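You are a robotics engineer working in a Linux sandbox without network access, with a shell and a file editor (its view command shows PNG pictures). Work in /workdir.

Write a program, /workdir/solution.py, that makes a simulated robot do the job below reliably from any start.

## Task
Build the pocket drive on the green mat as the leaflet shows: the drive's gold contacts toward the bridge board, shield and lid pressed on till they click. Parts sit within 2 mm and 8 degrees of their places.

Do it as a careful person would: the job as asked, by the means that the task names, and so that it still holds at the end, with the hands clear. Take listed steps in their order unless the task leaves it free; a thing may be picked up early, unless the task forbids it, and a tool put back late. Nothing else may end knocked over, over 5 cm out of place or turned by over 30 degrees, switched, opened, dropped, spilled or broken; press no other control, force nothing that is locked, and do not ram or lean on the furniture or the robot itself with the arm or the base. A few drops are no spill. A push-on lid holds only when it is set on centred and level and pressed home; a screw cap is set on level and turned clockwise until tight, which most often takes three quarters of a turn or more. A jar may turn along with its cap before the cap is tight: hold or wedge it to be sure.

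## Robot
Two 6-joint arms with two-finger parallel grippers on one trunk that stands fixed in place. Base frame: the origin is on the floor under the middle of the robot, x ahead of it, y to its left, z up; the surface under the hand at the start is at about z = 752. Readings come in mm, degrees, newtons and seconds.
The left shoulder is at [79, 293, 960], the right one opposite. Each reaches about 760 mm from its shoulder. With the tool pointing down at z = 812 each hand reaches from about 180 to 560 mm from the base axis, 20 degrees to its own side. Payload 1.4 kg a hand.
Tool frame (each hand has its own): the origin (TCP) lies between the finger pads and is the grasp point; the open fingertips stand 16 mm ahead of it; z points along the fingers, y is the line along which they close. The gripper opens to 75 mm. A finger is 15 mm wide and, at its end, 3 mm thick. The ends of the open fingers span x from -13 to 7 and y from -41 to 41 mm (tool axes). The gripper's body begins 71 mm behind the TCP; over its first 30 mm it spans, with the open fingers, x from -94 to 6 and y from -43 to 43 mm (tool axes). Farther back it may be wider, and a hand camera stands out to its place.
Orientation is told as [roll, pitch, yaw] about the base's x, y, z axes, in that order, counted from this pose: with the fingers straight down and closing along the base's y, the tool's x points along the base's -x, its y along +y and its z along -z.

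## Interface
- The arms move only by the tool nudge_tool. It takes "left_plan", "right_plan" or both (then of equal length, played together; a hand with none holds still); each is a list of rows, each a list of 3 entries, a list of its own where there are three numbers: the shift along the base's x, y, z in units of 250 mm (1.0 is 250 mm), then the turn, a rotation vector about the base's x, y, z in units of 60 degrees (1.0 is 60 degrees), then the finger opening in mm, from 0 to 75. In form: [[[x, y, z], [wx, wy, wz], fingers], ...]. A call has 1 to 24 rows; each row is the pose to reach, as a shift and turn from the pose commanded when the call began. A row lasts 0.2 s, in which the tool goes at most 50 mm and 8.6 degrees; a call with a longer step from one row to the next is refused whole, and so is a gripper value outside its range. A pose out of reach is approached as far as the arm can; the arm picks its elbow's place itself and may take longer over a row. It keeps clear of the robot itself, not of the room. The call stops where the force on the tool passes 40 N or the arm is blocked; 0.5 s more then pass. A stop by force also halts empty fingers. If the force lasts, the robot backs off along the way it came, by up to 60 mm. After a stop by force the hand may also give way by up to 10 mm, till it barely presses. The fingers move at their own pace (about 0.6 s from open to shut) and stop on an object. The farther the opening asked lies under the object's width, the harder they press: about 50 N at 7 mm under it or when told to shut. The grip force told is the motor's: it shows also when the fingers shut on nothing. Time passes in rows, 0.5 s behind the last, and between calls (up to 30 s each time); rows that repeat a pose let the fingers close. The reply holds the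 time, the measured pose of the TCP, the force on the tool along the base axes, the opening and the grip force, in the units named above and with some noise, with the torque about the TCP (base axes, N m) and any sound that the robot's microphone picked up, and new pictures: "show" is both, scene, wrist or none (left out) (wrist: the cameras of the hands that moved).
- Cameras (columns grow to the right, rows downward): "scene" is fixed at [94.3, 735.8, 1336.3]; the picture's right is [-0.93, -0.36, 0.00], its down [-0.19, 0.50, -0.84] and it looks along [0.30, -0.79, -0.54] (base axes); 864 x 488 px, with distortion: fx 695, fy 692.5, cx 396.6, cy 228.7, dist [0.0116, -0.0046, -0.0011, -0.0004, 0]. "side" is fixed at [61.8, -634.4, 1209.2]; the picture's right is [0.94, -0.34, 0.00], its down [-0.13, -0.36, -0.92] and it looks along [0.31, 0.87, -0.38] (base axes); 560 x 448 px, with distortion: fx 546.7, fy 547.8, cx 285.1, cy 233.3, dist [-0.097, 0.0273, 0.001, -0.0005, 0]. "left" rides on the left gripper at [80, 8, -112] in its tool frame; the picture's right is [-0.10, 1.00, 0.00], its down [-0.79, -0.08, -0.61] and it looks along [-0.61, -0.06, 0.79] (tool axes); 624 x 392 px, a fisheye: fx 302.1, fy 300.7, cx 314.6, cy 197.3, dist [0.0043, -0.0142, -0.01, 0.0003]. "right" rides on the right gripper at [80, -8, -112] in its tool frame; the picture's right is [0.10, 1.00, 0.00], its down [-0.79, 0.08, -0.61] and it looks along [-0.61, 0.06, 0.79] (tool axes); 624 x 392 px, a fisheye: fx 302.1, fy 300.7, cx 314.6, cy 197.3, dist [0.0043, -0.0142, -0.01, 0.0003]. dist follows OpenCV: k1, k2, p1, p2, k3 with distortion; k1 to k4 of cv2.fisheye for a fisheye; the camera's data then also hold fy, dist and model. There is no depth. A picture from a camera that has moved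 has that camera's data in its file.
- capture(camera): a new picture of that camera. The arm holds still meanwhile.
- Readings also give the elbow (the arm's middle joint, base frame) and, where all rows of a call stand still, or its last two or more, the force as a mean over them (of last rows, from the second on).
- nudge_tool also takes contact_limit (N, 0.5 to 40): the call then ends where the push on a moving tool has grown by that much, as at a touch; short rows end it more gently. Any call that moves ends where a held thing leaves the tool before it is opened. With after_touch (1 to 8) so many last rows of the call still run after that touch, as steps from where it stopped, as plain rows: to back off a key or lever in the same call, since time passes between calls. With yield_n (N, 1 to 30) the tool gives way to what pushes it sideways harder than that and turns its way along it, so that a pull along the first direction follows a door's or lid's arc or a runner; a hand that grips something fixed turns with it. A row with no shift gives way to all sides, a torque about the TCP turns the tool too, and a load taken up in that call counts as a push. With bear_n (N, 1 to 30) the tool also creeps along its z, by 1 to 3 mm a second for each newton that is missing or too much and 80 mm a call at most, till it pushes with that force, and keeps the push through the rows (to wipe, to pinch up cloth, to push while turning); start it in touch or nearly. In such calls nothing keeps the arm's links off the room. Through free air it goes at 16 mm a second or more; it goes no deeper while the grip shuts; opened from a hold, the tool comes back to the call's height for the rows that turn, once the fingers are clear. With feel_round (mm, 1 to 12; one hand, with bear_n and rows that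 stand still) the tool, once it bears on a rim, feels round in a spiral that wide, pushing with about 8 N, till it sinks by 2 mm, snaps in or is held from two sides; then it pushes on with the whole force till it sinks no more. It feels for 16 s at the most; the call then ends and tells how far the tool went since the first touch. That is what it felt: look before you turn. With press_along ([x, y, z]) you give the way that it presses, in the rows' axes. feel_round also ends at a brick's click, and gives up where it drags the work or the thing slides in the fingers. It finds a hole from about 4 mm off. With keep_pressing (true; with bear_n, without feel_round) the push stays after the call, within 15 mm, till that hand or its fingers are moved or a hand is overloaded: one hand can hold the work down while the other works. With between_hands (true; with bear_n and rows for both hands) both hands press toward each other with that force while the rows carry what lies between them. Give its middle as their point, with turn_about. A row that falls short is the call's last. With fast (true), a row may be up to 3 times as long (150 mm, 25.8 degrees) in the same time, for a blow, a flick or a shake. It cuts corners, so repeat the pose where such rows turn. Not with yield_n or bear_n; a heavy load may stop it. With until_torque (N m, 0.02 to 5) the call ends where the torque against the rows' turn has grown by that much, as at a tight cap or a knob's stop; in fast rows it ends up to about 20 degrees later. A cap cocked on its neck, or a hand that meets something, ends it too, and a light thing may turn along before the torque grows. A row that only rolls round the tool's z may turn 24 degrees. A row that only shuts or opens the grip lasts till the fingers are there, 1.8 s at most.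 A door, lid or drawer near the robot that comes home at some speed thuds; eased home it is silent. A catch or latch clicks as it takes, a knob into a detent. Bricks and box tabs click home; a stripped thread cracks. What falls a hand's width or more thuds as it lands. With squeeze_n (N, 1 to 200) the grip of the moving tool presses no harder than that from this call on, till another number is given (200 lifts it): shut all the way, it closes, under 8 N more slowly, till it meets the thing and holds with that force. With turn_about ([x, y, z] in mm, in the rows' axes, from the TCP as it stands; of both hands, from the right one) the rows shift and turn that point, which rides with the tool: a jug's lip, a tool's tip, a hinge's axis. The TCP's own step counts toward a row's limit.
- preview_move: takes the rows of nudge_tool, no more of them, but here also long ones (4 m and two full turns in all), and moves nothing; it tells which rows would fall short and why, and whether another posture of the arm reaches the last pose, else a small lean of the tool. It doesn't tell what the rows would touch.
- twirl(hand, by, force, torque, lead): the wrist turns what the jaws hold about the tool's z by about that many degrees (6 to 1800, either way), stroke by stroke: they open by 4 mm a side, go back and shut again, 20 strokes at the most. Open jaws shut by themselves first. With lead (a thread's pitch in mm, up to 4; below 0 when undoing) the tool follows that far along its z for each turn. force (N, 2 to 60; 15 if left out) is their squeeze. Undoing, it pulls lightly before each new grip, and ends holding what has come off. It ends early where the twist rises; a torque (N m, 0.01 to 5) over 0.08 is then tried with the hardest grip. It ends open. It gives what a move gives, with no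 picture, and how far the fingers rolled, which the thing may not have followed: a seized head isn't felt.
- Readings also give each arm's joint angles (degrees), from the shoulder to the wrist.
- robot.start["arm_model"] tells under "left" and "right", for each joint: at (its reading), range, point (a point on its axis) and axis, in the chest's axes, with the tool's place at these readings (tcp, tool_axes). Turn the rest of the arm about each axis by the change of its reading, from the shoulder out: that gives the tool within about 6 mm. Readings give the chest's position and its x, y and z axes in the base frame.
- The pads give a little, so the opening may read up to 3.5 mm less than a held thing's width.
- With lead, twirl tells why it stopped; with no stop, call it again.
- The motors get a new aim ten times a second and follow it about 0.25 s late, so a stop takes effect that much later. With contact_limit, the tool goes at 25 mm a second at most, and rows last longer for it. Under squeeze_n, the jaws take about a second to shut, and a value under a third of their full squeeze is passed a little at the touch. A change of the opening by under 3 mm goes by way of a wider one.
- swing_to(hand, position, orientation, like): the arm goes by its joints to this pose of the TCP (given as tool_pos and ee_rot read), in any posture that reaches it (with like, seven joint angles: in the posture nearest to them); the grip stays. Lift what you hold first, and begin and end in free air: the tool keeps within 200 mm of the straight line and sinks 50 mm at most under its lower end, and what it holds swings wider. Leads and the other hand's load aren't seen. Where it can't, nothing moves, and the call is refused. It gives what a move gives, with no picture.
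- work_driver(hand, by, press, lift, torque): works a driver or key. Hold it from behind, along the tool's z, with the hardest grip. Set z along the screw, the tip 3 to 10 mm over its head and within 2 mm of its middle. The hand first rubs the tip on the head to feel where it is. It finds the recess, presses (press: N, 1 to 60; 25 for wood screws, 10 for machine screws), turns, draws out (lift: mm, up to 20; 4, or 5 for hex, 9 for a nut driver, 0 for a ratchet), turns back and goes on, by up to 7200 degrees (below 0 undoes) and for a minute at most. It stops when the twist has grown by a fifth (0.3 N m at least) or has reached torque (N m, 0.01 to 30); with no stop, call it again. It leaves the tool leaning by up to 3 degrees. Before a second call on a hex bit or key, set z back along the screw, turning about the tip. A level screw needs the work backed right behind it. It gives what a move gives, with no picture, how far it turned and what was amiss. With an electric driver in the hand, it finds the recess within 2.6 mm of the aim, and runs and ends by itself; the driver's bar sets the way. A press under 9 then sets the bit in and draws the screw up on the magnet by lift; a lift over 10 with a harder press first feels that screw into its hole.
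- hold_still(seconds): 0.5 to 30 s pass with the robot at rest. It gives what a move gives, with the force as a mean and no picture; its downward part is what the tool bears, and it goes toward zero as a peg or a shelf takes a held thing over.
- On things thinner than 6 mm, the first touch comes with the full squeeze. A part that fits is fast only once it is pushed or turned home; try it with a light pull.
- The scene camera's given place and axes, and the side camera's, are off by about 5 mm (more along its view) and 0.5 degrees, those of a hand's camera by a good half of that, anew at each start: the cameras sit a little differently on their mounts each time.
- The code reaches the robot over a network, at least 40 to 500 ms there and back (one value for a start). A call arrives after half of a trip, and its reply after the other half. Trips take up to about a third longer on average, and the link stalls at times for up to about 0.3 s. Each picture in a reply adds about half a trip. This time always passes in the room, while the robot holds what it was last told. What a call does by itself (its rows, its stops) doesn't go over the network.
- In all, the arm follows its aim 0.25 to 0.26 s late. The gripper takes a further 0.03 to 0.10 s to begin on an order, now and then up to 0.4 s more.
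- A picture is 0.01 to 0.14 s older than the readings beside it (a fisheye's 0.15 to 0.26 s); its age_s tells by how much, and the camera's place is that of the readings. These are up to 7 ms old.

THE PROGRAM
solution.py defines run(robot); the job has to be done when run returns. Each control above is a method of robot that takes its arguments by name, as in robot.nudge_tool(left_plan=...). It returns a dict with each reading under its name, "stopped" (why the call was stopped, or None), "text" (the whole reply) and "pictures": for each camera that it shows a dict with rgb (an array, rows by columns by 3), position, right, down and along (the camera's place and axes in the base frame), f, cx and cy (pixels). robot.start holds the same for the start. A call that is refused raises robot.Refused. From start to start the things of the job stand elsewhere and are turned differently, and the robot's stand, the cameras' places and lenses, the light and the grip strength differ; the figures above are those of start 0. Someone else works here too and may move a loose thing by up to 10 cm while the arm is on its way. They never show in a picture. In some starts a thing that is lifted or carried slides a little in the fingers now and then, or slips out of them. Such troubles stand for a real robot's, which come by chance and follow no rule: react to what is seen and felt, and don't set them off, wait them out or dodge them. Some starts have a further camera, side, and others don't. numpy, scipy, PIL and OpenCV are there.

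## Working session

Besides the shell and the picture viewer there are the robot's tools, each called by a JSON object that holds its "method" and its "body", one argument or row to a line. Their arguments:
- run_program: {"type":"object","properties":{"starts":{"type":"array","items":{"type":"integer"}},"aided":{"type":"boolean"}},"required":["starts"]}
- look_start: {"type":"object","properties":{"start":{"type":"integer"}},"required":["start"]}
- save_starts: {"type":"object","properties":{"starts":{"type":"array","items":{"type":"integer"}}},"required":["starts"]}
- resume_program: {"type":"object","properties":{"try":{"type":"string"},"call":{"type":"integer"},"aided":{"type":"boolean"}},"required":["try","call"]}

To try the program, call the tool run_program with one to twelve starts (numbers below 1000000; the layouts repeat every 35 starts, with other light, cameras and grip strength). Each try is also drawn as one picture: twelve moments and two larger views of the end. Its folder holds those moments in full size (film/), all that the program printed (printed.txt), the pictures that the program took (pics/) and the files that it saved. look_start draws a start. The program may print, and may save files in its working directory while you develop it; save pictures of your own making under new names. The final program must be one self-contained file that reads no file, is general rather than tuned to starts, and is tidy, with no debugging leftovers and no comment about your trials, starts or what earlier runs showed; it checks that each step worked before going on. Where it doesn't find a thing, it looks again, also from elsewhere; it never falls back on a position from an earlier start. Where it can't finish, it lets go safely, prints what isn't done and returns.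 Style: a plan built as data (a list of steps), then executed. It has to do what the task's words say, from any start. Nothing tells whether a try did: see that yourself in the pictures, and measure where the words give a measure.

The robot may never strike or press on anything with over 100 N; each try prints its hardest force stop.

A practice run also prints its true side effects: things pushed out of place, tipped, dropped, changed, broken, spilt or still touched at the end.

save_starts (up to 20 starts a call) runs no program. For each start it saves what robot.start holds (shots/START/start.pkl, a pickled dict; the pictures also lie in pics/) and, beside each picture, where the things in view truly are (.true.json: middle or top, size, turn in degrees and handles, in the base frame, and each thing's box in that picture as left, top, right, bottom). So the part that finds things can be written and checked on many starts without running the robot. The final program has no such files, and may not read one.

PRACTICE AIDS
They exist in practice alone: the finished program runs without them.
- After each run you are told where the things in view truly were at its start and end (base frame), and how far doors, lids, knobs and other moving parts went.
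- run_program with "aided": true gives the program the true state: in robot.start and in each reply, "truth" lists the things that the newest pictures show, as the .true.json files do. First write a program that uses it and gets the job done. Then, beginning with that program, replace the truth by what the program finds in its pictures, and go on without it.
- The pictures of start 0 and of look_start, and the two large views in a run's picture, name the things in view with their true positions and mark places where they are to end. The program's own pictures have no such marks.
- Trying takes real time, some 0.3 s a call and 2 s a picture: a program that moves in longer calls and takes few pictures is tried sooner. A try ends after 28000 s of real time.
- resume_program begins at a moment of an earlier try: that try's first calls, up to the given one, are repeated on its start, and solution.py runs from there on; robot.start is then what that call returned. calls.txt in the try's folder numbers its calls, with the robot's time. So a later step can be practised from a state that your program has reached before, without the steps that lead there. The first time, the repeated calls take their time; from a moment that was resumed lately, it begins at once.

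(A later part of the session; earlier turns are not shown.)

```bash
cd /workdir && cat src/e_world.py
```

```text
# ---------------------------------------------------------------- what is known of the table

def from_state(numbers):
    """The pose of a part from its x, y, z, lean about x and y, and yaw."""
    return pose(numbers[:3], rot((*numbers[3:5], 0)) @ turn_about(2, numbers[5]))


def to_state(T):
    return np.r_[T[:3, 3], to_six(T @ flat(0, 0, 0, -yaw_of(T)))[3:5], yaw_of(T)]


def block_boxes(block):
    """(pose of the foot, half size and height) of the box round a block; a ring gives four."""
    low, high = block.outline.min(0), block.outline.max(0)
    corners = [(low, high)]
    if block.hole is not None:
        (x0, y0), (x1, y1) = block.hole.min(0), block.hole.max(0)
        corners = [(low, (x0, high[1])), (low, (high[0], y0)), ((x1, low[1]), high), ((low[0], y1), high)]
    return [(flat(*np.add(a, b) / 2, 0), (*np.subtract(b, a) / 2, block.z1)) for a, b in corners]


def hits(points, boxes, margin):
    """For each set of points, whether one lies in or under one of the boxes."""
    touched = np.zeros(points.shape[:-2], bool)
    for T, half in boxes:
        local = carry(inv(T), points)
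        touched |= ((np.abs(local[..., :2]) < np.add(half[:2], margin)).all(-1) & (local[..., 2] < half[2] + margin)).any(-1)
    return touched


class Thing:
    """A part. It lies loose (`place` tells where), is held (`in_hand`), or is fitted (`seat`, in the case's frame).

    It is `upset` from when it falls, goes missing or is found askew until it is seen to stand upright on its own.
    """

    def __init__(self, world, kind, score):
        self.world, self.kind, self.score = world, kind, score
        self.slot = slice(len(world.state), len(world.state) + 6)
        self.own_shape, self.riders, self.failed_holds, self.likely_up = kind.shape, [], [], 1.0
        self.holder = self.gripped = self.in_hand = self.seat = self.move = None
        self.measured = self.upset = self.checked = self.pressed = self.clicked = False

    @property
    def shape(self):
        return self.own_shape if self.kind is self.kind.sort else self.kind.shape

    @property
    def place(self):
        if self.seat is not None:
            return self.world.case.place @ self.seat
        if self.holder is not None:
            return self.holder.hand @ self.in_hand
        return from_state(self.world.state[self.slot])

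    @property
    def middle(self):
        return carry(self.place, (0, 0, self.kind.half[2] / 2))

    def covers(self, point, margin):
        return (np.abs(carry(inv(self.place), point)[:2]) < np.add(self.kind.half[:2], margin)).all()


@dataclass
class Sight:
    """A picture of a hand's camera, with the fingers masked."""
    view: View
    arm: Arm
    joints: np.ndarray
    gain: np.ndarray

    @property
    def camera(self):
        return self.arm.camera_at(self.joints, self.arm.errors)


def tinted(fit, gain):
    """Whether the coloured faces of a fitted shape have their colours."""
    votes = {}
    for name, (colour, area) in fit.colours.items():
        tint = TINTS.get(name.split()[0])
        if tint and name.endswith("top"):
            votes.setdefault(tint, []).append((colour_maps(np.maximum(colour, 0), gain)[tint], area))
    return all(sum((share - 0.3) * area for share, area in faces) >= -2 for faces in votes.values())


def believable(fit, kind, gain, least_seen=0.45, clutter=0.0):
    return (fit is not None and fit.misfit < kind.misfit + clutter and fit.seen > least_seen
            and (kind is CASE or tinted(fit, gain)))


def board_end(view, shape, T):
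    """The case's pose the right way round, judged by what is inside it; None if that does not show."""
    view, fittings = view.masked(~INSIDE.cover(view, T)), Shape(shape.blocks[2:])
    poses = [T, T @ flat(0, 0, 0, 180)]
    fits = [refine(view, fittings, T, spread(0.7, 0.7, 0.7, 0.3, 0.3, 0.5), reach=2, steps=3) for T in poses]
    misfits = [1.0 if fit is None else min(fit.misfit, 1.0) for fit in fits]
    trace("board end", misfits)
    return poses[np.argmin(misfits)] if min(misfits) < max(misfits) - 0.15 else None


def identify(view, kind, shape, guess, prior, yaws):
    """The best fit of a shape at a spot, of all the ways in which it may be turned."""
    guesses = [guess @ flat(0, 0, 0, yaw) for yaw in yaws] + [guess @ ROUND_STRIPE] * (kind is LID)
    fits = [refine(view, shape, T, prior, reach=16 if kind.big else 4, fine=False, steps=8 if kind.big else 3)
            for T in guesses]
    rough = sorted(((f, T) for f, T in zip(fits, guesses) if f is not None), key=lambda pair: pair[0].misfit)
    fits = [f for f in (refine_twice(view, shape, T, prior, 2, f.T) for f, T in rough[:4]) if f is not None]
    fit = min(fits, key=lambda f: -f.explained if kind is LID else f.misfit, default=None)
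    if kind is CASE and fit is not None:
        T = board_end(view, shape, fit.T)
        return None if T is None else refine(view, shape, T, prior)
    return fit


def fit_noise(fit, kind):
    """Covariance of a fitted pose, with the errors that sharpness and shading cause."""
    along = np.r_[inv(fit.T)[:3, 3], 0, 0, 0] * (0.0025 if kind.big else 0.03)
    return (2 * inv(fit.info + spread(30, 30, 30, 20, 20, 20)) + np.outer(along, along)
            + np.diag(np.square([0.1, 0.1, 0.1, 0.25, 0.25, 0.05])))


class Guess:
    """How a part may lie, pieced together from pictures taken from several sides. A `level` one keeps height and lean."""

    def __init__(self, kind, shape, start, sigma, camera_sigma, level=False):
        self.kind, self.shape, self.start, self.misfits = kind, shape, start, []
        self.prior = spread(sigma, sigma, *([0.01] * 3 if level else [sigma, 3 * sigma, 3 * sigma]), 3 * sigma)
        self.info, self.pull = self.prior / 4, np.zeros(6)
        self.noise = np.diag([camera_sigma ** 2] * 3 + [0.0] * 3)

    @property
    def offset(self):
        return np.linalg.solve(self.info, self.pull)

    @property
    def place(self):
        return self.start @ from_six(self.offset)

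    def add(self, view, gain, eye, clutter):
        """Takes in a picture. `eye` is the pose, as the camera has it, of the frame in which the part is placed."""
        fitter = refine_twice if self.kind.big else refine
        fit = fitter(view, self.shape, eye @ self.place, self.prior, 8 if self.prior[0, 0] < 0.2 else 4)
        good = believable(fit, self.kind, gain, 0.4, clutter)
        self.misfits.append(fit.misfit if good else 1.0)
        trace("   view", self.kind.name, self.kind.up, fit and to_six(inv(eye @ self.start) @ fit.T), fit and fit.misfit, good)
        if good:
            weight = inv(fit_noise(fit, self.kind) + self.noise)
            self.info, self.pull = self.info + weight, self.pull + weight @ to_six(inv(eye @ self.start) @ fit.T)


class World:
    """One Kalman filter over the errors of both arms and the places of the loose parts, and a map of the free mat."""

    def __init__(self, robot):
        self.robot = robot
        self.arms = [Arm(robot, "left"), Arm(robot, "right")]
        count = len(ERROR_SIGMAS)
        self.slots = {arm: slice(i * count, (i + 1) * count) for i, arm in enumerate(self.arms)}
        self.state = np.concatenate([arm.errors for arm in self.arms])
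        self.cov = block_diag(*(arm.error_covariance() for arm in self.arms))
        self.loose, self.fitted, self.fixtures = [], [], []
        self.active, self.bounds = None, None
        self.gains, self.last_joints = {}, {arm: arm.joints for arm in self.arms}
        self.tip_fits, self.close_looks = {arm: [] for arm in self.arms}, dict.fromkeys(self.arms, 0)
        self.plot = Plot(100, 820, -460, 500, 4.0)
        self.green, self.weight = (np.zeros(self.plot.xy.shape[:2]) for _ in range(2))

    def known(self, sort=None):
        """The loose parts that were seen from close by."""
        return [t for t in self.loose if (t.measured or t.upset) and sort in (None, t.kind.sort)]

    def inside(self, sort):
        return [t for t in self.fitted if t.kind is sort]

    def missing(self, sort):
        return max(0, COUNTS[sort] - len(self.known(sort)) - len(self.inside(sort)))

    @property
    def case(self):
        return next(iter(self.known(CASE)), None)

    # -------- the filter

    def add(self, kind, place, score):
        thing = Thing(self, kind, score)
        self.state, self.cov = np.pad(self.state, (0, 6)), np.pad(self.cov, (0, 6))
        self.put(thing, place, 30, 30)
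        self.loose.append(thing)
        return thing

    def put(self, thing, place, sigma, sigma_yaw, resting=True):
        """Forgets where a thing was and takes it to be about here, `resting` level at just this height or not."""
        self.state[thing.slot] = to_state(place)
        self.cov[thing.slot], self.cov[:, thing.slot] = 0, 0
        height, lean = (1.0, 3.0) if not resting else (0.1, 0.02) if place[2, 3] < TABLE + 1 else (0.3, 0.05)
        self.cov[thing.slot, thing.slot] = np.diag(np.square([sigma, sigma, height, lean, lean, sigma_yaw]))

    def disturb(self, thing, sigma):
        self.cov[thing.slot, thing.slot] += np.diag([sigma, sigma, 0, 0, 0, sigma]) ** 2

    def _loosen(self, arm, factor):
        play = np.r_[self.slots[arm]][PLAY]
        self.cov[play, play] += np.square(factor * ERROR_SIGMAS[PLAY])

    def _share_errors(self):
        for arm, slot in self.slots.items():
            arm.errors = self.state[slot].copy()

    def _expect(self, sight, thing, state):
        """The thing's pose in the camera's frame at this state, and its slope by the state."""
        arm, slot = sight.arm, self.slots[sight.arm]

        def seen(x):
            return inv(arm.camera_at(sight.joints, x[slot])) @ from_state(x[thing.slot])

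        T, slope = seen(state), np.zeros((6, len(state)))
        for i in np.r_[slot, thing.slot]:
            nudged = state.copy()
            nudged[i] += 1e-3
            slope[:, i] = to_six(inv(T) @ seen(nudged)) / 1e-3
        return T, slope

    def _update(self, sight, thing, fit, limit=40.0):
        """Takes in a fitted pose, unless it is at odds with what is known."""
        state = self.state
        for _ in range(2):
            T, slope = self._expect(sight, thing, state)
            surprise = to_six(inv(T) @ fit.T) + slope @ (state - self.state)
            weight = inv(slope @ self.cov @ slope.T + fit_noise(fit, thing.kind))
            gain = self.cov @ slope.T @ weight
            state = self.state + gain @ surprise
        trace("update", thing.kind.name, to_six(inv(self._expect(sight, thing, self.state)[0]) @ fit.T), surprise @ weight @ surprise, fit.misfit, fit.seen)
        if surprise @ weight @ surprise > limit:
            return False
        self.state, self.cov = state, self.cov - gain @ slope @ self.cov
        self._share_errors()
        thing.measured, thing.score = True, 2.0
        self.close_looks[sight.arm] += thing.kind.big
        return True

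    def height_doubt(self, arm):
        """Standard deviation of the height of the fingertips where they are now."""
        slot, steps = self.slots[arm], np.eye(len(arm.errors)) * 1e-3
        slope = np.array([(arm.camera_at(arm.joints, arm.errors + step) @ arm.tips - arm.hand)[2, 3] for step in steps])
        return math.sqrt(slope @ self.cov[slot, slot] @ slope) / 1e-3

    # -------- the mat and what stands on it

    def map_mat(self, view, camera, gain, trust):
        maps, shown = self.plot.paint(view, camera, TABLE, gain, 58 if trust > 1 else 72)
        self.weight = np.where(shown, np.minimum(self.weight, 3) + trust, self.weight)
        self.green += shown * (maps["green"] - self.green) * trust / np.maximum(self.weight, trust)
        self.bounds = None

    def mat_bounds(self):
        """Least and greatest x and y of the green mat."""
        if self.bounds is not None:
            return self.bounds
        green = cv2.morphologyEx((self.green > 0.45).astype(np.uint8), cv2.MORPH_OPEN, np.ones((5, 5), np.uint8))
        count, labels, stats, _ = cv2.connectedComponentsWithStats(green)
        large = [i for i in range(1, count) if stats[i, cv2.CC_STAT_AREA] * self.plot.step ** 2 > 7000]
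        if not large:
            raise Trouble("the green mat is not in view")
        points = self.plot.xy[np.isin(labels, large)]
        self.bounds = points.min(0), points.max(0)
        return self.bounds

    def footprint(self, place, half, margin=0.0):
        local = (self.plot.xy - place[:2, 3]) @ place[:2, :2]
        return (np.abs(local) < np.add(half[:2], margin)).all(-1)

    def free_room(self, mover):
        """For each cell of the map, how far the bare mat reaches round it once this thing is lifted."""
        free = cv2.medianBlur((self.green > 0.5).astype(np.uint8), 3) > 0
        if mover.holder is None and mover.place[2, 3] < TABLE + 5:
            free |= self.footprint(mover.place, mover.kind.half, 12)
        for place, half in self.boxes(mover):
            free &= ~self.footprint(place, half, 2)
        return cv2.distanceTransform(np.pad(free, 1).astype(np.uint8), cv2.DIST_L2, 5)[1:-1, 1:-1] * self.plot.step

    def boxes(self, but=None, around=None):
        """Boxes round all that stands on the table. A case that reaches to the point `around` comes in detail."""
        boxes = list(self.fixtures)
        for thing in self.loose:
            if thing.measured and thing is not but and thing.holder is None:
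                if thing.kind is CASE and around is not None and thing.covers(around, 25):
                    boxes += [(thing.place @ T, half) for block in thing.shape.blocks for T, half in block_boxes(block)]
                else:
                    boxes.append((thing.place, thing.kind.half))
        return boxes

    def level_at(self, point, but):
        """Height of what a part would rest on at this point."""
        return max([TABLE] + [T[2, 3] + half[2] for T, half in self.boxes(but, point)
                              if (np.abs(carry(inv(T), point)[:2]) < half[:2]).all()])

    def crowded(self, thing, point, margin):
        return hits(np.array([[(*point[:2], TABLE)]]), self.boxes(thing), margin)[0]

    def clutter(self, thing, point):
        """How much worse a small part at this point may fit, for the mat's edge or other things that show behind it."""
        low, high = self.mat_bounds()
        at_edge = np.minimum(point[:2] - low, high - point[:2]).min() < 25
        return 0.16 * (not thing.kind.big and (at_edge or point[2] < TABLE + 5 and self.crowded(thing, point, 20.0)))

    def taken(self, point, kind):
        """Whether a known part of another kind lies at a spot."""
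        return any(t.covers(point, 4) for t in self.loose if t.measured and t.kind is not kind and t.holder is None)

    # -------- pictures

    def see(self, arm):
        """Takes in the picture of the arm's last reply."""
        view = View(arm.reply["pictures"][arm.name])
        keep = np.ones(len(self.state))
        keep[self.slots[arm]][PLAY] = math.exp(-0.4 - np.abs(arm.joints - self.last_joints[arm]).mean() / 10)
        self.last_joints[arm] = arm.joints
        self.state, self.cov = self.state * keep, self.cov * np.outer(keep, keep)
        self.cov[self.slots[arm], self.slots[arm]] += np.diag((1 - keep[self.slots[arm]] ** 2) * ERROR_SIGMAS ** 2)
        self._share_errors()
        gain = mat_gain(view.rgb)
        if gain is not None or arm not in self.gains:
            self.gains[arm] = np.ones(3, np.float32) if gain is None else gain
        if len(self.tip_fits[arm]) < 5 and arm.held is None and arm.width > 50:
            self._find_tips(arm, view)
        fingers = Shape(finger_blocks(arm.width, body=True)).cover(view, arm.tips, 2)
        fingers[275:] = True
        sight = Sight(view.masked(fingers), arm, arm.joints, self.gains[arm])
        if self.close_looks[arm] >= 2 and arm.held is None:
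            self.map_mat(sight.view, sight.camera, sight.gain, 10.0)
        return sight

    def _find_tips(self, arm, view):
        """Measures where the fingertips are in the camera's frame."""
        lower = np.zeros((view.height, view.width), bool)
        lower[232:] = True
        fit = refine(view.masked(lower), Shape(finger_blocks(arm.width)), inv(arm.mount),
                     spread(4, 4, 4, 0.2, 0.1, 0.2), reach=16)
        if fit is not None and fit.misfit < 0.5:
            self.tip_fits[arm].append(to_six(arm.mount @ fit.T))
            arm.tips = inv(arm.mount) @ from_six(np.median(self.tip_fits[arm], 0))
            trace("tips", arm.name, self.tip_fits[arm][-1], fit.misfit)

    def candidates(self, view, camera, gain, kind, level, near=None, radius=400.0, alone=True):
        """(score, pose) of what looks like this kind of part, standing at this level over the mat."""
        low, high = self.mat_bounds()
        beyond = 14 if alone or kind is BOARD else 45
        low, high = low - beyond, high + (14, beyond)
        if near is not None:
            low, high = np.maximum(low, near - radius), np.minimum(high, near + radius)
        if (high - low).min() < 20:
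            return []
        plot = Plot(low[0], high[0], low[1], high[1], 3.0 if kind.big else 2.0)
        maps, _ = plot.paint(view, camera, level + kind.face, gain, 72)
        found = [(score, flat(x, y, level, yaw))
                 for score, x, y, yaw in plot.search(maps, kind, 6 if kind is BUMPER else 3, alone)]
        return [(score, T) for score, T in found if (score > 0.42 and not self.taken(T[:3, 3], kind) if alone else score > 0.3)]

    def glance(self, view, camera, gain):
        """Notes what a far picture seems to show of the missing parts, to be checked from close by."""
        for kind in filter(self.missing, COUNTS):
            for score, place in self.candidates(view, camera, gain, kind, ON_REST if kind in ON_TRAY else TABLE):
                same = [t for t in self.loose if t.kind is kind and apart(t.place, place)[0] < 18 + 0.4 * kind.radius]
                if not same:
                    self.add(kind, place, score)
                elif not same[0].measured:
                    same[0].score = min(1.9, max(same[0].score, score) + 0.1)

    @staticmethod
    def _without_held(sight):
        held = sight.arm.held
        return sight.view.masked(held.shape.cover(sight.view, sight.arm.tips @ held.in_hand, 3)) if held else sight.view

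    def in_view(self, sight, thing):
        """The share of a thing that the picture should show."""
        local = carry(inv(sight.camera) @ thing.place, thing.kind.shape.points)
        pixels = sight.view.project(local)
        pixels = pixels[sight.view.inside(pixels, 6) & (local[:, 2] > 0)].astype(int)
        return (~self._without_held(sight).hidden[pixels[:, 1], pixels[:, 0]]).sum() / len(local)

    def measure(self, sight, thing, least_seen=0.45, insist=True):
        """Fits a thing about where it is expected, and takes the result in; to `insist`, even if it has shifted."""
        T, slope = self._expect(sight, thing, self.state)
        doubt = 2 * slope @ self.cov @ slope.T + np.diag([1.0, 1.0, 1.0, 0.5, 0.5, 1.0])
        reach = 2 * sight.view.focal[0] * math.sqrt(np.trace(doubt[:3, :3])) / norm(T[:3, 3])
        fit = refine_twice(self._without_held(sight), thing.shape, T, inv(doubt), min(max(reach, 4), 16))
        trace_fit(sight, thing.shape, fit, T, 'measure ' + thing.kind.name)
        clutter = max(0.2 * thing.upset, 0.1 * (sight.arm.held is not None), self.clutter(thing, thing.place[:3, 3]))
        if believable(fit, thing.kind, sight.gain, least_seen, clutter):
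            if self._update(sight, thing, fit):
                return True
            if insist:
                self.disturb(thing, 2.0)
                self._loosen(sight.arm, 3.0)
                return self._update(sight, thing, fit)
        trace("not measured", thing.kind.name, fit and (fit.misfit, fit.seen, tinted(fit, sight.gain)))
        return False

    def steady(self, sight, but=None):
        """Corrects the arm's errors by the large parts that show well and lie undisturbed."""
        for thing in self.known():
            covered = any(t.upset and t.kind.big and norm(t.middle - thing.middle) < 100 for t in self.loose)
            if (thing.kind.big and thing is not but and thing.holder is None and not covered
                    and norm(thing.middle - sight.camera[:3, 3]) < 320 and self.in_view(sight, thing) > 0.7):
                self.measure(sight, thing, insist=False)

    def hunt(self, sight, thing, radius=140.0):
        """Searches a picture for a thing that is not just where it was expected; the nearest of its kind will do."""
        view, kind, before = self._without_held(sight), thing.kind, thing.place
        found = self.candidates(view, sight.camera, sight.gain, kind, before[2, 3], before[:2, 3], radius)
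        twins = [t for t in self.known(kind) if t is not thing]
        lean = 0.7 if self.close_looks[sight.arm] >= 2 else 3.0
        yaws = {CASE: (0, 180), BUMPER: range(0, 360, 30), SHIELD: (0, 30, 60)}.get(kind, (0,))
        for _, guess in sorted(found, key=lambda c: apart(before, c[1])[0] - 60 * c[0]):
            if any(apart(t.place, guess)[0] < 12 for t in twins):
                continue
            fit = identify(view, kind, thing.shape, inv(sight.camera) @ guess, spread(8, 8, 3 * lean, lean, lean, 20), yaws)
            trace("identify", kind.name, guess[:2, 3], fit and (fit.misfit, fit.seen, tinted(fit, sight.gain)))
            if not believable(fit, kind, sight.gain, clutter=self.clutter(thing, guess[:3, 3])):
                continue
            trace_fit(sight, thing.shape, fit, fit.T, 'hunt ' + thing.kind.name)
            place = sight.camera @ fit.T
            self.put(thing, flat(*place[:2, 3], guess[2, 3], yaw_of(place)), 30, 30)
            if self._update(sight, thing, fit):
                return True
            self.put(thing, before, 30, 30)
        return False

    def spot(self, sight, thing, least_seen=0.45):
        """Measures a known thing, which may have been shifted on the mat. Tells whether it was found."""
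        return self.measure(sight, thing, least_seen) or (thing.place[2, 3] < TABLE + 1 and self.hunt(sight, thing))

    def search(self, sight, thing, laxness):
        """Guesses at how an upset part lies, at the spot of a picture that looks most like it."""
        sort, view, eye, best = thing.kind.sort, sight.view, inv(sight.camera), []
        for other in self.loose + self.fitted:
            alike = [b for b in other.kind.shape.blocks if b.name.split()[0] in LOOKALIKES.get(sort, ())]
            if alike and other.measured:
                view = view.masked(Shape(alike).cover(view, eye @ other.place, 4))
        for _, guess in self.candidates(view, sight.camera, sight.gain, sort, TABLE, alone=False)[:3]:
            ray, height = sight.camera[:3, 3] - carry(guess, (0, 0, sort.face)), TABLE
            for _ in range(2):
                height = self.level_at(guess[:3, 3] + ray * (height - TABLE) / ray[2], thing)
            guess, found = moved(guess, ray * (height - TABLE) / ray[2]), []
            level = sort in (SHIELD, BUMPER) and not self.crowded(thing, guess[:3, 3], 12.0)
            prior = spread(8, 8, *([0.01] * 3 if level else [12 if sort.big else 3, 8, 8]), 20)
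            for kind in LIES[sort]:
                shape = thing.own_shape if kind is sort else kind.shape
                yaws = (0, 180) if kind.big else range(0, kind.period, 30)
                fit = identify(sight.view, kind, shape, eye @ guess, prior, yaws)
                trace("search", kind.name, kind.up, guess[:3, 3], level, fit and (fit.misfit, fit.seen, tinted(fit, sight.gain)))
                if believable(fit, kind, sight.gain, 0.5 if kind.big else 0.7, 0.25):
                    place = sight.camera @ fit.T
                    place = flat(*place[:2, 3], TABLE, yaw_of(place)) if level else place
                    found.append((fit.misfit, Guess(kind, shape, place, 2.5, 0.6, level)))
            found.sort(key=lambda pair: pair[0])
            if found and found[0][0] < (best[0][0] if best else sort.misfit + laxness):
                best = found
            if best and best[0][0] < 0.7 * sort.misfit:
                break
        return [guess for _, guess in best]

    def adopt(self, thing, guess):
        """Takes a guess for the truth. The thing stays upset unless it stands upright on the mat or on its rest."""
        place, kind = guess.place, guess.kind
        middle = carry(place, (0, 0, kind.half[2] / 2))
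        on_tray = kind in ON_TRAY and hits(np.array([[(*middle[:2], TABLE)]]), self.fixtures, 0.0)[0]
        level = ON_REST if on_tray else self.level_at(middle, thing)
        resting = tilt_of(place) < (2.0 if kind.big else 7.0) and place[2, 3] < level + 3.5
        if resting or tilt_of(place) > 25:
            place = flat(*middle[:2], level if resting else middle[2] - kind.half[2] / 2, yaw_of(place))
        place[2, 3] = max(place[2, 3], TABLE)
        thing.kind, thing.measured = kind, True
        thing.upset = not (resting and kind is kind.sort and (on_tray or level == TABLE))
        self.put(thing, place, 2, 3, resting)

    def lose(self, thing):
        """Notes that a thing is no longer where or as it should be."""
        place = thing.place
        if thing.holder is not None:
            spot = place[:3, 3] if thing.holder.dropped_at is None else thing.holder.dropped_at
            thing.holder.held = thing.holder = None
            place = flat(*spot[:2], TABLE, yaw_of(place))
        if thing.seat is not None:
            self.fitted.remove(thing)
            self.loose.append(thing)
            thing.seat = None
            self._furnish_case()
        thing.measured, thing.upset = False, True
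        self.put(thing, place, 30, 30)

    # -------- parts in the hand and in the case

    def take(self, arm, thing, in_hand):
        if thing.holder is None and thing.place[2, 3] < TABLE + 1:
            self.green[self.footprint(thing.place, thing.kind.half, 10)] = 1.0
        arm.held, arm.held_width, arm.dropped_at = thing, arm.width, None
        thing.holder, thing.in_hand, thing.gripped = arm, in_hand, in_hand

    def release(self, arm):
        thing, place = arm.held, arm.held.place
        arm.held = thing.holder = None
        self.put(thing, flat(*place[:2, 3], TABLE, yaw_of(place)), 3, 4)

    def measure_held(self, sight):
        """Fits the part in the fingers. A small part keeps its height and lean there, which one picture cannot tell."""
        arm, thing, fit = sight.arm, sight.arm.held, None
        if thing.kind.big:
            prior, reaches = seen_from(thing.gripped, spread(2, 0.4, 0.8, 0.7, 3, 1)), (1, 4, 8)
        else:
            prior, reaches = seen_from(flat(0, 0, 0, yaw_of(thing.gripped)), spread(3, 0.3, 0.005, 0.005, 0.005, 0.7)), (4,)
        for reach in reaches:
            if reach < 8 or fit is None or fit.misfit > 0.42:
                other = refine(sight.view, thing.shape, arm.tips @ thing.gripped, prior, reach, start=arm.tips @ thing.in_hand)
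                if fit is None or (other is not None and other.misfit < fit.misfit - 0.005 * reach):
                    fit = other
        trace_fit(sight, thing.shape, fit, arm.tips @ thing.gripped, 'held ' + thing.kind.name)
        return inv(arm.tips) @ fit.T if believable(fit, thing.kind, sight.gain, 0.07, 0.12) else None

    def without_neighbours(self, sight, thing):
        """The picture without the other fitted parts, as far as they stand beside this one."""
        eye, others = inv(sight.camera), [t for t in self.fitted if t is not thing and t.kind is not SHIELD]
        hidden = np.any([t.shape.cover(sight.view, eye @ t.place, 1) for t in others] + [sight.view.hidden], 0)
        return sight.view.masked(hidden & ~thing.shape.cover(sight.view, eye @ thing.place, 2))

    def fit_in(self, thing, seat):
        if thing in self.loose:
            self.loose.remove(thing)
            self.fitted.append(thing)
        thing.seat = flat(*seat[:3, 3], yaw_of(seat))
        self._furnish_case()

    def fasten(self, thing, carrier):
        """Makes a part that has snapped onto another one a piece of it."""
        place = inv(carrier.seat) @ thing.seat
        carrier.own_shape = Shape(carrier.shape.blocks + [block.at(place) for block in thing.shape.blocks])
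        carrier.riders = [(place, thing.kind.half)]
        self._furnish_case()

    def _furnish_case(self):
        parts = [t for t in self.fitted if not (t.kind is SHIELD and t.clicked)]
        self.case.own_shape = Shape(CASE.shape.blocks + [b.at(t.seat) for t in parts for b in t.shape.blocks])
```

```bash
cd /workdir && cat src/f_plan.py
```

```text
# ---------------------------------------------------------------- choosing arms, grips and places

PITCHES = (0, 8, -8, 16, -16, 24, -24, 32, -31, 38, 46)
ROLLS = {DRIVE: (0, 2.5, -2.5, 5, -5, 9, -9, 13, -13), LID: (0, 2, -2, 4, -4, 6.5, -6.5)}
PICK_GAPS, RELEASE_GAP = (12.0, 6.5), 5.5
DETOUR = 6.0
VIEW_HEIGHT, NEIGHBOURS = TABLE + 38.0, TABLE + 48.0
# The lower edges of the fingers' roots, the gripper's body and the camera, in the hand's frame.
BULK = np.array([(x, y, 68.0) for x in (-6, 94) for y in (-45, -15, 15, 45)] + [(66, y, 62.0) for y in (-30, 0, 30)]
                + [(x, y, z) for x, z in ((-90, 120.0), (-108, 134.0)) for y in (-20, 20)])

OVERSHOOT = 2.5
TOUCH_SPOT = (-11.0, 0.0, FLOOR)
# The lid and the drive go in one end first. Their ways, as (shift outward, height, lean) of that end's edge:
LID_EDGE, LID_HOOKED = 53.2, (2.0, 3.0, 4.5)
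LID_WAY = [(0.0, 3.0, 4.5), (-2.2, 3.0, 4.5), (-4.5, 3.0, 4.5), (-5.0, 2.2, 3.0), (-5.0, 1.4, 1.5), (-4.8, 0.0, 0.0),
           (-4.6, -OVERSHOOT, 0.0)]
DRIVE_HOVER, DRIVE_HOOKED = (-2.3, 12.0, 4.5), (-2.3, 5.5, 4.5)
DRIVE_WAY_IN = [(-0.3, 5.5, 4.5), (1.6, 5.5, 4.5), (1.6, 5.0, 4.5), (1.4, 2.5, 4.5), (1.2, 0.0, 4.5)]
DRIVE_WAY_DOWN = [(0.8, -0.5, 3.0), (0.5, -1.0, 1.5), (0.3, -1.5, 0.0), (0.3, -OVERSHOOT, 0.0)]


def end_first(seat, edge, step):
    """A part's pose near its seat, with the end at x = `edge` lower than the other."""
    (shift, height, lean), way = step, np.sign(edge)
    return seat @ pose((edge + shift * way, 0, height), (0, lean * way, 0)) @ flat(-edge, 0, 0)


def lid_aside(seat, grip):
    """A pose of the held lid from which the camera sees one end of the case."""
    return moved(seat, (0, 0, 14.0)) @ grip @ flat(24, 0, 0) @ inv(grip)


def stations(kind, seat, grip):
    """The poses in the case, besides its seat, that a part passes while it is fitted."""
    if kind is LID:
        return [lid_aside(seat, grip), end_first(seat, LID_EDGE, LID_HOOKED)]
    if kind is DRIVE:
        return [end_first(seat, edge * kind.half[0], DRIVE_HOOKED) for edge in (1, -1)]
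    return [pose(TOUCH_SPOT, seat[:3, :3])]


@functools.lru_cache(None)
def finger_points(opening):
    """Points on the lower part of both fingers, in the hand's frame."""
    points = []
    for z in (0, 1, 3, 5, 8, 12, 18, 25, 36, 48, 58):
        back, thickness = (np.interp(z, (0, 1, 25, 58), sizes) for sizes in ((4.8, 6.7, 26.9, 49), (2.3, 2.7, 7.5, 20.7)))
        for share in np.linspace(0, 1, 6):
            outer = thickness + share * (min(thickness, 3) - thickness)
            points += [(share * (back + 5.5) - 5.5, s * (opening / 2 + y), z) for s in (1, -1) for y in (0, outer)]
    return np.array(points)


class Grips:
    """All ways to hold a kind of part. Those that lean or are off centre cost more; they serve to reach farther.

    `picks` are the hand poses for taking the part up; they differ from `poses` where the hand rolls sideways for that.
    """

    def __init__(self, kind):
        ways = []
        for number, hold in enumerate(kind.holds):
            T, width = hold.pose, hold.width
            slides = (0, 14, -14, 28, -28) + (40, -40) * (kind is not DRIVE) if width > 50 else (0,)
            pitches = [pitch for pitch in PITCHES if abs(pitch) <= hold.pitch]
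            for pitch, slide, roll in itertools.product(pitches, slides, ROLLS.get(kind, (0,))):
                raised = max(0.0, 5.5 * abs(math.sin(math.radians(pitch))) - hold.sink)
                lean = pose((slide, 0, raised), (0, -pitch, 0))
                sink = max(0.0, T[2, 3] + width / 2 * abs(math.sin(math.radians(roll))) - kind.half[2] + 3.2)
                cost = hold.cost + (pitch / 9) ** 2 + (slide / 16) ** 2 + T[2, 3] / 10 + 2.5 * abs(roll)
                ways.append((T @ lean, T @ pose((0, 0, -sink * bool(roll)), (roll, 0, 0)) @ lean, width, cost, number,
                             hold.firm and abs(pitch) <= 8 and abs(slide) <= 14 and not roll))
        self.poses, self.picks, self.widths, self.costs, self.holds, self.exact = map(np.array, zip(*ways))
        self.on_pick = [np.array([carry(T, np.vstack([finger_points(min(75.0, width + gap)), BULK]))
                                  for T, width in zip(self.picks, self.widths)]) for gap in PICK_GAPS]

    def fingers(self, gap):
        return np.array([carry(T, finger_points(width + gap)) for T, width in zip(self.poses, self.widths)])


@dataclass
class Move:
    """One arm takes a part by a grip to a goal: a spot on the mat or, if `seat` is given, a seat in the case."""
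    cost: float
    arm: Arm
    thing: Thing
    hold: int
    pick: np.ndarray
    grip: np.ndarray
    width: float
    opening: float
    goal: np.ndarray
    seat: np.ndarray = None
    final: bool = True


class Planner:
    def __init__(self, world):
        self.world = world
        self.grips = {kind: Grips(kind) for kinds in LIES.values() for kind in kinds}

    def strain(self, arm, hands, margin=0.0):
        """Cost of true hand poses: 0 well within reach, infinite out of it or too near the leaflet's stand."""
        room = arm.room(hands) - margin
        bulk = BULK @ np.swapaxes(hands[..., :3, :3], -1, -2) + hands[..., None, :3, 3]
        low, high = self.world.mat_bounds()
        clear = (bulk[..., 0] - 0.4 * (bulk[..., 2] - TABLE) < high[0] + 30).all(-1)
        costs = np.where((room > 3) & clear, np.square(np.maximum(0, 14 - room) / 7), np.inf)
        if bulk[..., 2].min() < NEIGHBOURS:
            beside = ((bulk[..., 2] < NEIGHBOURS) & ((bulk[..., 1] < low[1] - 15) | (bulk[..., 1] > high[1] + 15))).any(-1)
            costs = costs + 30.0 * (beside | hits(bulk, self.world.boxes(), 6.0))
            costs = costs + np.where(bulk[..., 2].min(-1) < TABLE + 7, np.inf, 0)
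        shortfalls = sum((norm(hands[..., :3, 3] - T[:3, 3], axis=-1) < 25)
                         & (norm(hands[..., :3, :3] - T[:3, :3], axis=(-2, -1)) < 0.35) for T in arm.shortfalls)
        return costs + np.where(shortfalls > 1, np.inf, 15.0 * shortfalls)

    def goal_strain(self, arm, kind, goals, grips, seat=None):
        """Cost of holding a part at goals. If these are poses of a seat, the work round it has to be in reach too."""
        if seat is None:
            return self.strain(arm, goals @ grips)
        return np.max([self.strain(arm, goals @ grips, 7.0)]
                      + [self.strain(arm, goals @ (inv(seat) @ T @ grips)) for T in stations(kind, seat, grips)], 0)

    def crowding(self, thing):
        """For each opening and each grip, the cost of what stands in the fingers' way where a thing lies."""
        place, costs = thing.place, []
        boxes = self.world.boxes(thing, thing.middle) + [(place @ T, half) for T, half in thing.riders]
        boxes = [(T, half) for T, half in boxes if norm(T[:2, 3] - place[:2, 3]) < 130 + norm(half[:2])]
        for points in self.grips[thing.kind].on_pick:
            fingers = carry(place, points)
            costs.append(2.0 * len(costs) + 2.0 * hits(fingers, boxes, 4.0)
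                         + 30.0 * hits(fingers, boxes, 0.5) + np.where(fingers[..., 2].min(1) < TABLE - 1, np.inf, 0))
        return np.array(costs)

    def pick_costs(self, arm, thing, crowding):
        """Cost of each grip on a thing where it lies."""
        grips = self.grips[thing.kind]
        failures = sum(12.0 * (grips.holds == hold) for hold in thing.failed_holds)
        return grips.costs + crowding.min(0) + failures + self.strain(arm, thing.place @ grips.picks)

    def seat_costs(self, kind, seat):
        """Cost of each grip at a seat: the fingers have to find room, and the camera has to see the case."""
        grips = self.grips[kind]
        earlier = [k for k in list(SEATS)[:list(SEATS).index(kind)] if not self.world.inside(k)]
        blocks = self.world.case.shape.blocks + [b.at(T) for k in earlier for T in SEATS[k][:COUNTS[k]] for b in k.shape.blocks]
        boxes = [box for block in blocks for box in block_boxes(block)]
        fingers = carry(seat, np.concatenate([grips.fingers(0), grips.fingers(RELEASE_GAP)], 1)[grips.exact])
        hidden = np.maximum(0, inv(seat @ grips.poses[grips.exact])[:, 0, 3]) / 12
        costs = np.full(len(grips.exact), np.inf)
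        costs[grips.exact] = np.where(hits(fingers, boxes, 0.5), np.inf, hidden + 1.5 * hits(fingers, boxes, 1.5))
        return costs

    def carry_costs(self, arm, kind, costs, goals, seat=None):
        """Cost of each goal with each grip; only the cheapest grips are worked out."""
        chosen = [i for i in np.argsort(costs)[:16] if np.isfinite(costs[i])]
        total = np.full((len(goals), len(costs)), np.inf)
        for i in chosen:
            total[:, i] = costs[i] + self.goal_strain(arm, kind, goals, self.grips[kind].poses[i], seat)
        return total

    def best_move(self, thing, goals, extra=0.0, grip_costs=0.0, seat=None):
        """The cheapest move of a thing to one of these goals, each with its extra cost."""
        grips, crowding, moves = self.grips[thing.kind], self.crowding(thing), []
        for arm in self.world.arms:
            costs = self.carry_costs(arm, thing.kind, self.pick_costs(arm, thing, crowding) + grip_costs, goals, seat)
            costs += np.reshape(extra, (-1, 1)) + 0.3 * (arm is not self.world.active)
            goal, i = np.unravel_index(costs.argmin(), costs.shape)
            opening = min(75.0, grips.widths[i] + PICK_GAPS[crowding[:, i].argmin()])
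            moves.append(Move(costs[goal, i], arm, thing, grips.holds[i], grips.picks[i], grips.poses[i], grips.widths[i],
                              opening, goals[goal], seat))
        return min(moves, key=lambda move: move.cost)

    def free_spots(self, thing, ample=34.0):
        """Poses on the mat where a thing would lie with room for the fingers round it, and how cramped they are."""
        world, kind = self.world, thing.kind
        room, (low, high) = world.free_room(thing), world.mat_bounds()
        spots = np.array([flat(x, y, TABLE, yaw) for x in np.arange(low[0] + 30, high[0] - 30, 18)
                          for y in np.arange(low[1] + 30, high[1] - 30, 18) for yaw in range(0, 360, 30)])
        outline = np.array([(x * kind.half[0], y * kind.half[1], 0, 1) for x in np.linspace(-1, 1, 7) for y in (-1, 0, 1)])
        cells = np.round(((spots @ outline.T)[:, :2] - world.plot.corner[:, None]) / world.plot.step).astype(int)
        least = room[np.clip(cells[:, 0], 0, room.shape[0] - 1), np.clip(cells[:, 1], 0, room.shape[1] - 1)].min(1)
        roomy = least >= min(16, least.max())
        return spots[roomy], np.square(np.maximum(0, ample - least[roomy]) / 12) + np.where(least.max() < 6, np.inf, 0)

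    def handy_spots(self, thing, ample=34.0):
        """Free spots, a cost for how cramped and far they are, and one that is low where both arms get at them well."""
        spots, cramped = self.free_spots(thing, ample)
        reach = [self.strain(arm, spots @ self.grips[thing.kind].poses[0]) for arm in self.world.arms]
        far = norm(spots[:, :2, 3] - thing.place[:2, 3], axis=1) / 300
        return spots, cramped + far, np.minimum(reach, 10).sum(0)

    def onward_costs(self, kind, spots, targets):
        """For each spot, the least cost of taking a part from there to one of the (goal, grip costs, seat) targets."""
        grips, best = self.grips[kind], np.full(len(spots), np.inf)
        for arm in self.world.arms:
            at_goal = np.min([grips.costs + costs + self.goal_strain(arm, kind, goal, grips.poses, seat)
                              for goal, costs, seat in targets], 0)
            best = np.minimum(best, self.carry_costs(arm, kind, at_goal, spots).min(1))
        return best

    def by_way_of_mat(self, thing, targets):
        """The move to a free spot from which the targets are best reached; failing that, to a handier spot."""
        spots, costs, unhandy = self.handy_spots(thing)
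        onward = np.minimum(self.onward_costs(thing.kind, spots, targets), 30 + unhandy)
        move = self.best_move(thing, spots, costs + onward)
        move.cost, move.final = move.cost + DETOUR, False
        return move

    def toward_seat(self, things, seats):
        """The next move that gets one of these things into one of these seats."""
        targets = [(self.world.case.place @ seat, self.seat_costs(things[0].kind, seat), seat) for seat in seats]
        moves = [self.best_move(thing, goal[None], 0.0, costs, seat) for thing in things for goal, costs, seat in targets]
        if min(move.cost for move in moves) > DETOUR + 1:
            moves += [self.by_way_of_mat(thing, targets) for thing in things]
        return reachable(min(moves, key=lambda move: move.cost))

    def tips(self, kind):
        """The ways to tip a lying part past its balance, toward upright: its turn, and the cost of each grip for that."""
        grips, points = self.grips[kind], kind.shape.points
        for axis in np.array([(1, 0, 0), (-1, 0, 0), (0, 1, 0), (0, -1, 0)], float):
            if (rot(90 * axis) @ kind.up)[2] > kind.up[2] + 0.5:
                edge = ((points[points[:, 2] < 0.1] - kind.weight_at) @ np.cross(axis, (0, 0, 1))).max()
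                turn = pose(turn=np.clip(math.degrees(math.atan2(edge, kind.weight_at[2])) + 16, 62, 80) * axis)
                turn[2, 3] = -carry(turn, points)[:, 2].min()
                after = turn @ grips.poses
                fitting = (np.abs(grips.poses[:, :3, 1] @ axis) > 0.9) & (after[:, 2, 2] > 0.68)
                fitting &= (after[:, 2, :3] @ BULK.T + after[:, 2, 3:]).min(1) > 7
                yield turn, np.where(fitting, 0.0, np.inf)

    def toward_upright(self, thing):
        """The next move for an upset part: tipped over toward upright if that can be done, else onto the free mat."""
        kind, tips = thing.kind, list(self.tips(thing.kind))
        spots, costs, unhandy = self.handy_spots(thing, 60.0 if tips else 34.0)
        if tips and tilt_of(thing.place) < 22:
            move = min((self.best_move(thing, spots @ turn, costs + unhandy / 2, fitting) for turn, fitting in tips),
                       key=lambda move: move.cost)
            if move.cost < 55:
                return move
        onward = [self.carry_costs(arm, kind, self.grips[kind].costs + fitting, spots).min(1)
                  for arm in self.world.arms for _, fitting in tips]
        onward = np.minimum(np.min(onward, 0), 80) if tips else 0.0
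        return reachable(self.best_move(thing, spots, 2 * costs + unhandy + onward))

    def rest_for(self, arm):
        """A free spot for the part that an arm holds."""
        thing = arm.held
        spots, costs, unhandy = self.handy_spots(thing)
        costs = costs + unhandy / 2 + self.strain(arm, spots @ thing.move.grip)
        return reachable(dataclasses.replace(thing.move, cost=costs.min(), goal=spots[costs.argmin()], seat=None))

    def site_costs(self, sites, todo):
        """For each pose of the case, about what the work that is left would cost. `todo` holds (kind, seats) pairs."""
        total = np.zeros(len(sites))
        crowding = {thing: self.crowding(thing) for thing in self.world.known()}
        picks = {(arm, thing): self.pick_costs(arm, thing, crowding[thing]) for arm in self.world.arms for thing in crowding}
        for kind, seats in todo:
            best = np.full(len(sites), np.inf)
            for seat in seats:
                at_seat = self.seat_costs(kind, seat)
                for arm in self.world.arms:
                    direct = np.min([picks[arm, t] for t in self.world.known(kind)] + [self.grips[kind].costs + DETOUR], 0)
                    best = np.minimum(best, self.carry_costs(arm, kind, direct + at_seat, sites @ seat, seat).min(1))
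            total += best
        return total

    def toward_site(self, todo, content):
        """The next move of the case toward a good place to build, or None if it may stay.

        If `content`, it stays wherever the work can be done at all.
        """
        case = self.world.case
        stay = self.site_costs(case.place[None], todo)[0]
        if content and np.isfinite(stay):
            return None
        spots, cramped = self.free_spots(case)
        costs = self.site_costs(spots, todo) + cramped
        if stay <= costs.min() + 2 * DETOUR and np.isfinite(stay):
            return None
        if not np.isfinite(costs).any():
            raise Trouble("there is no free place within reach for the case")
        move = self.best_move(case, spots, costs)
        if move.cost > costs.min() + 40:
            move = self.by_way_of_mat(case, [(spots[i], costs[i] - costs.min(), None) for i in np.argsort(costs)[:12]])
        return None if stay <= move.cost + DETOUR / 2 and np.isfinite(stay) else reachable(move)

    def presser(self, top):
        """(arm, hand pose) for pressing down on a spot."""
        hands = np.array([top @ flat(0, 0, 0, yaw) for yaw in range(0, 360, 45)])
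        options = [(cost + 1.5 * (arm is not self.world.active) + abs(wrap(yaw_of(hand) - yaw_of(arm.hand))) / 60, arm, hand)
                   for arm in self.world.arms if self.world.close_looks[arm] >= 4
                   for cost, hand in zip(self.strain(arm, hands), hands)]
        cost, arm, hand = min(options, key=lambda option: option[0])
        if not np.isfinite(cost):
            raise Trouble("the spot to press is out of reach")
        return arm, hand

    def viewpoint(self, arm, point, distance, unlike=(), lean=0.0):
        """(cost, hand pose) from which the arm's camera sees a point well, if possible turned away from some yaws."""
        eye, hands, costs = inv(arm.tips)[:3, 3], [], []
        leans = [*itertools.product((0, 12, 24, -12), (0,), (16, 25)), (36, 0, 16), (42, 0, 16)]
        leans += itertools.product((0, 18), (25, -25, 40, -40), (20,))
        for (pitch, roll, slant), yaw in itertools.product(leans, range(0, 360, 15)):
            ray = np.array([math.sin(math.radians(slant)), 0, -math.cos(math.radians(slant))])
            turn = turn_about(2, yaw) @ turn_about(0, roll) @ turn_about(1, -pitch)
            hands.append(pose(point - turn @ (eye + distance * ray), turn))
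            hands[-1][2, 3] = max(hands[-1][2, 3], VIEW_HEIGHT + 0.6 * abs(roll))
            alike = sum(max(0, 90 - abs(wrap(yaw - other))) / 15 for other in unlike)
            costs.append(((pitch - lean) / 12) ** 2 + (roll / 10) ** 2 + slant / 30 + alike)
        hands = np.array(hands)
        joints = arm.joints_for(hands)
        costs = costs + self.strain(arm, hands) + np.abs(joints - arm.joints).mean(1) / 40 + np.abs(joints[:, 5]) / 150
        return costs.min() + 1.5 * (arm is not self.world.active), hands[costs.argmin()]


def reachable(move):
    if not np.isfinite(move.cost):
        raise Trouble(f"no way was found to move the {move.thing.kind.name}")
    return move
```

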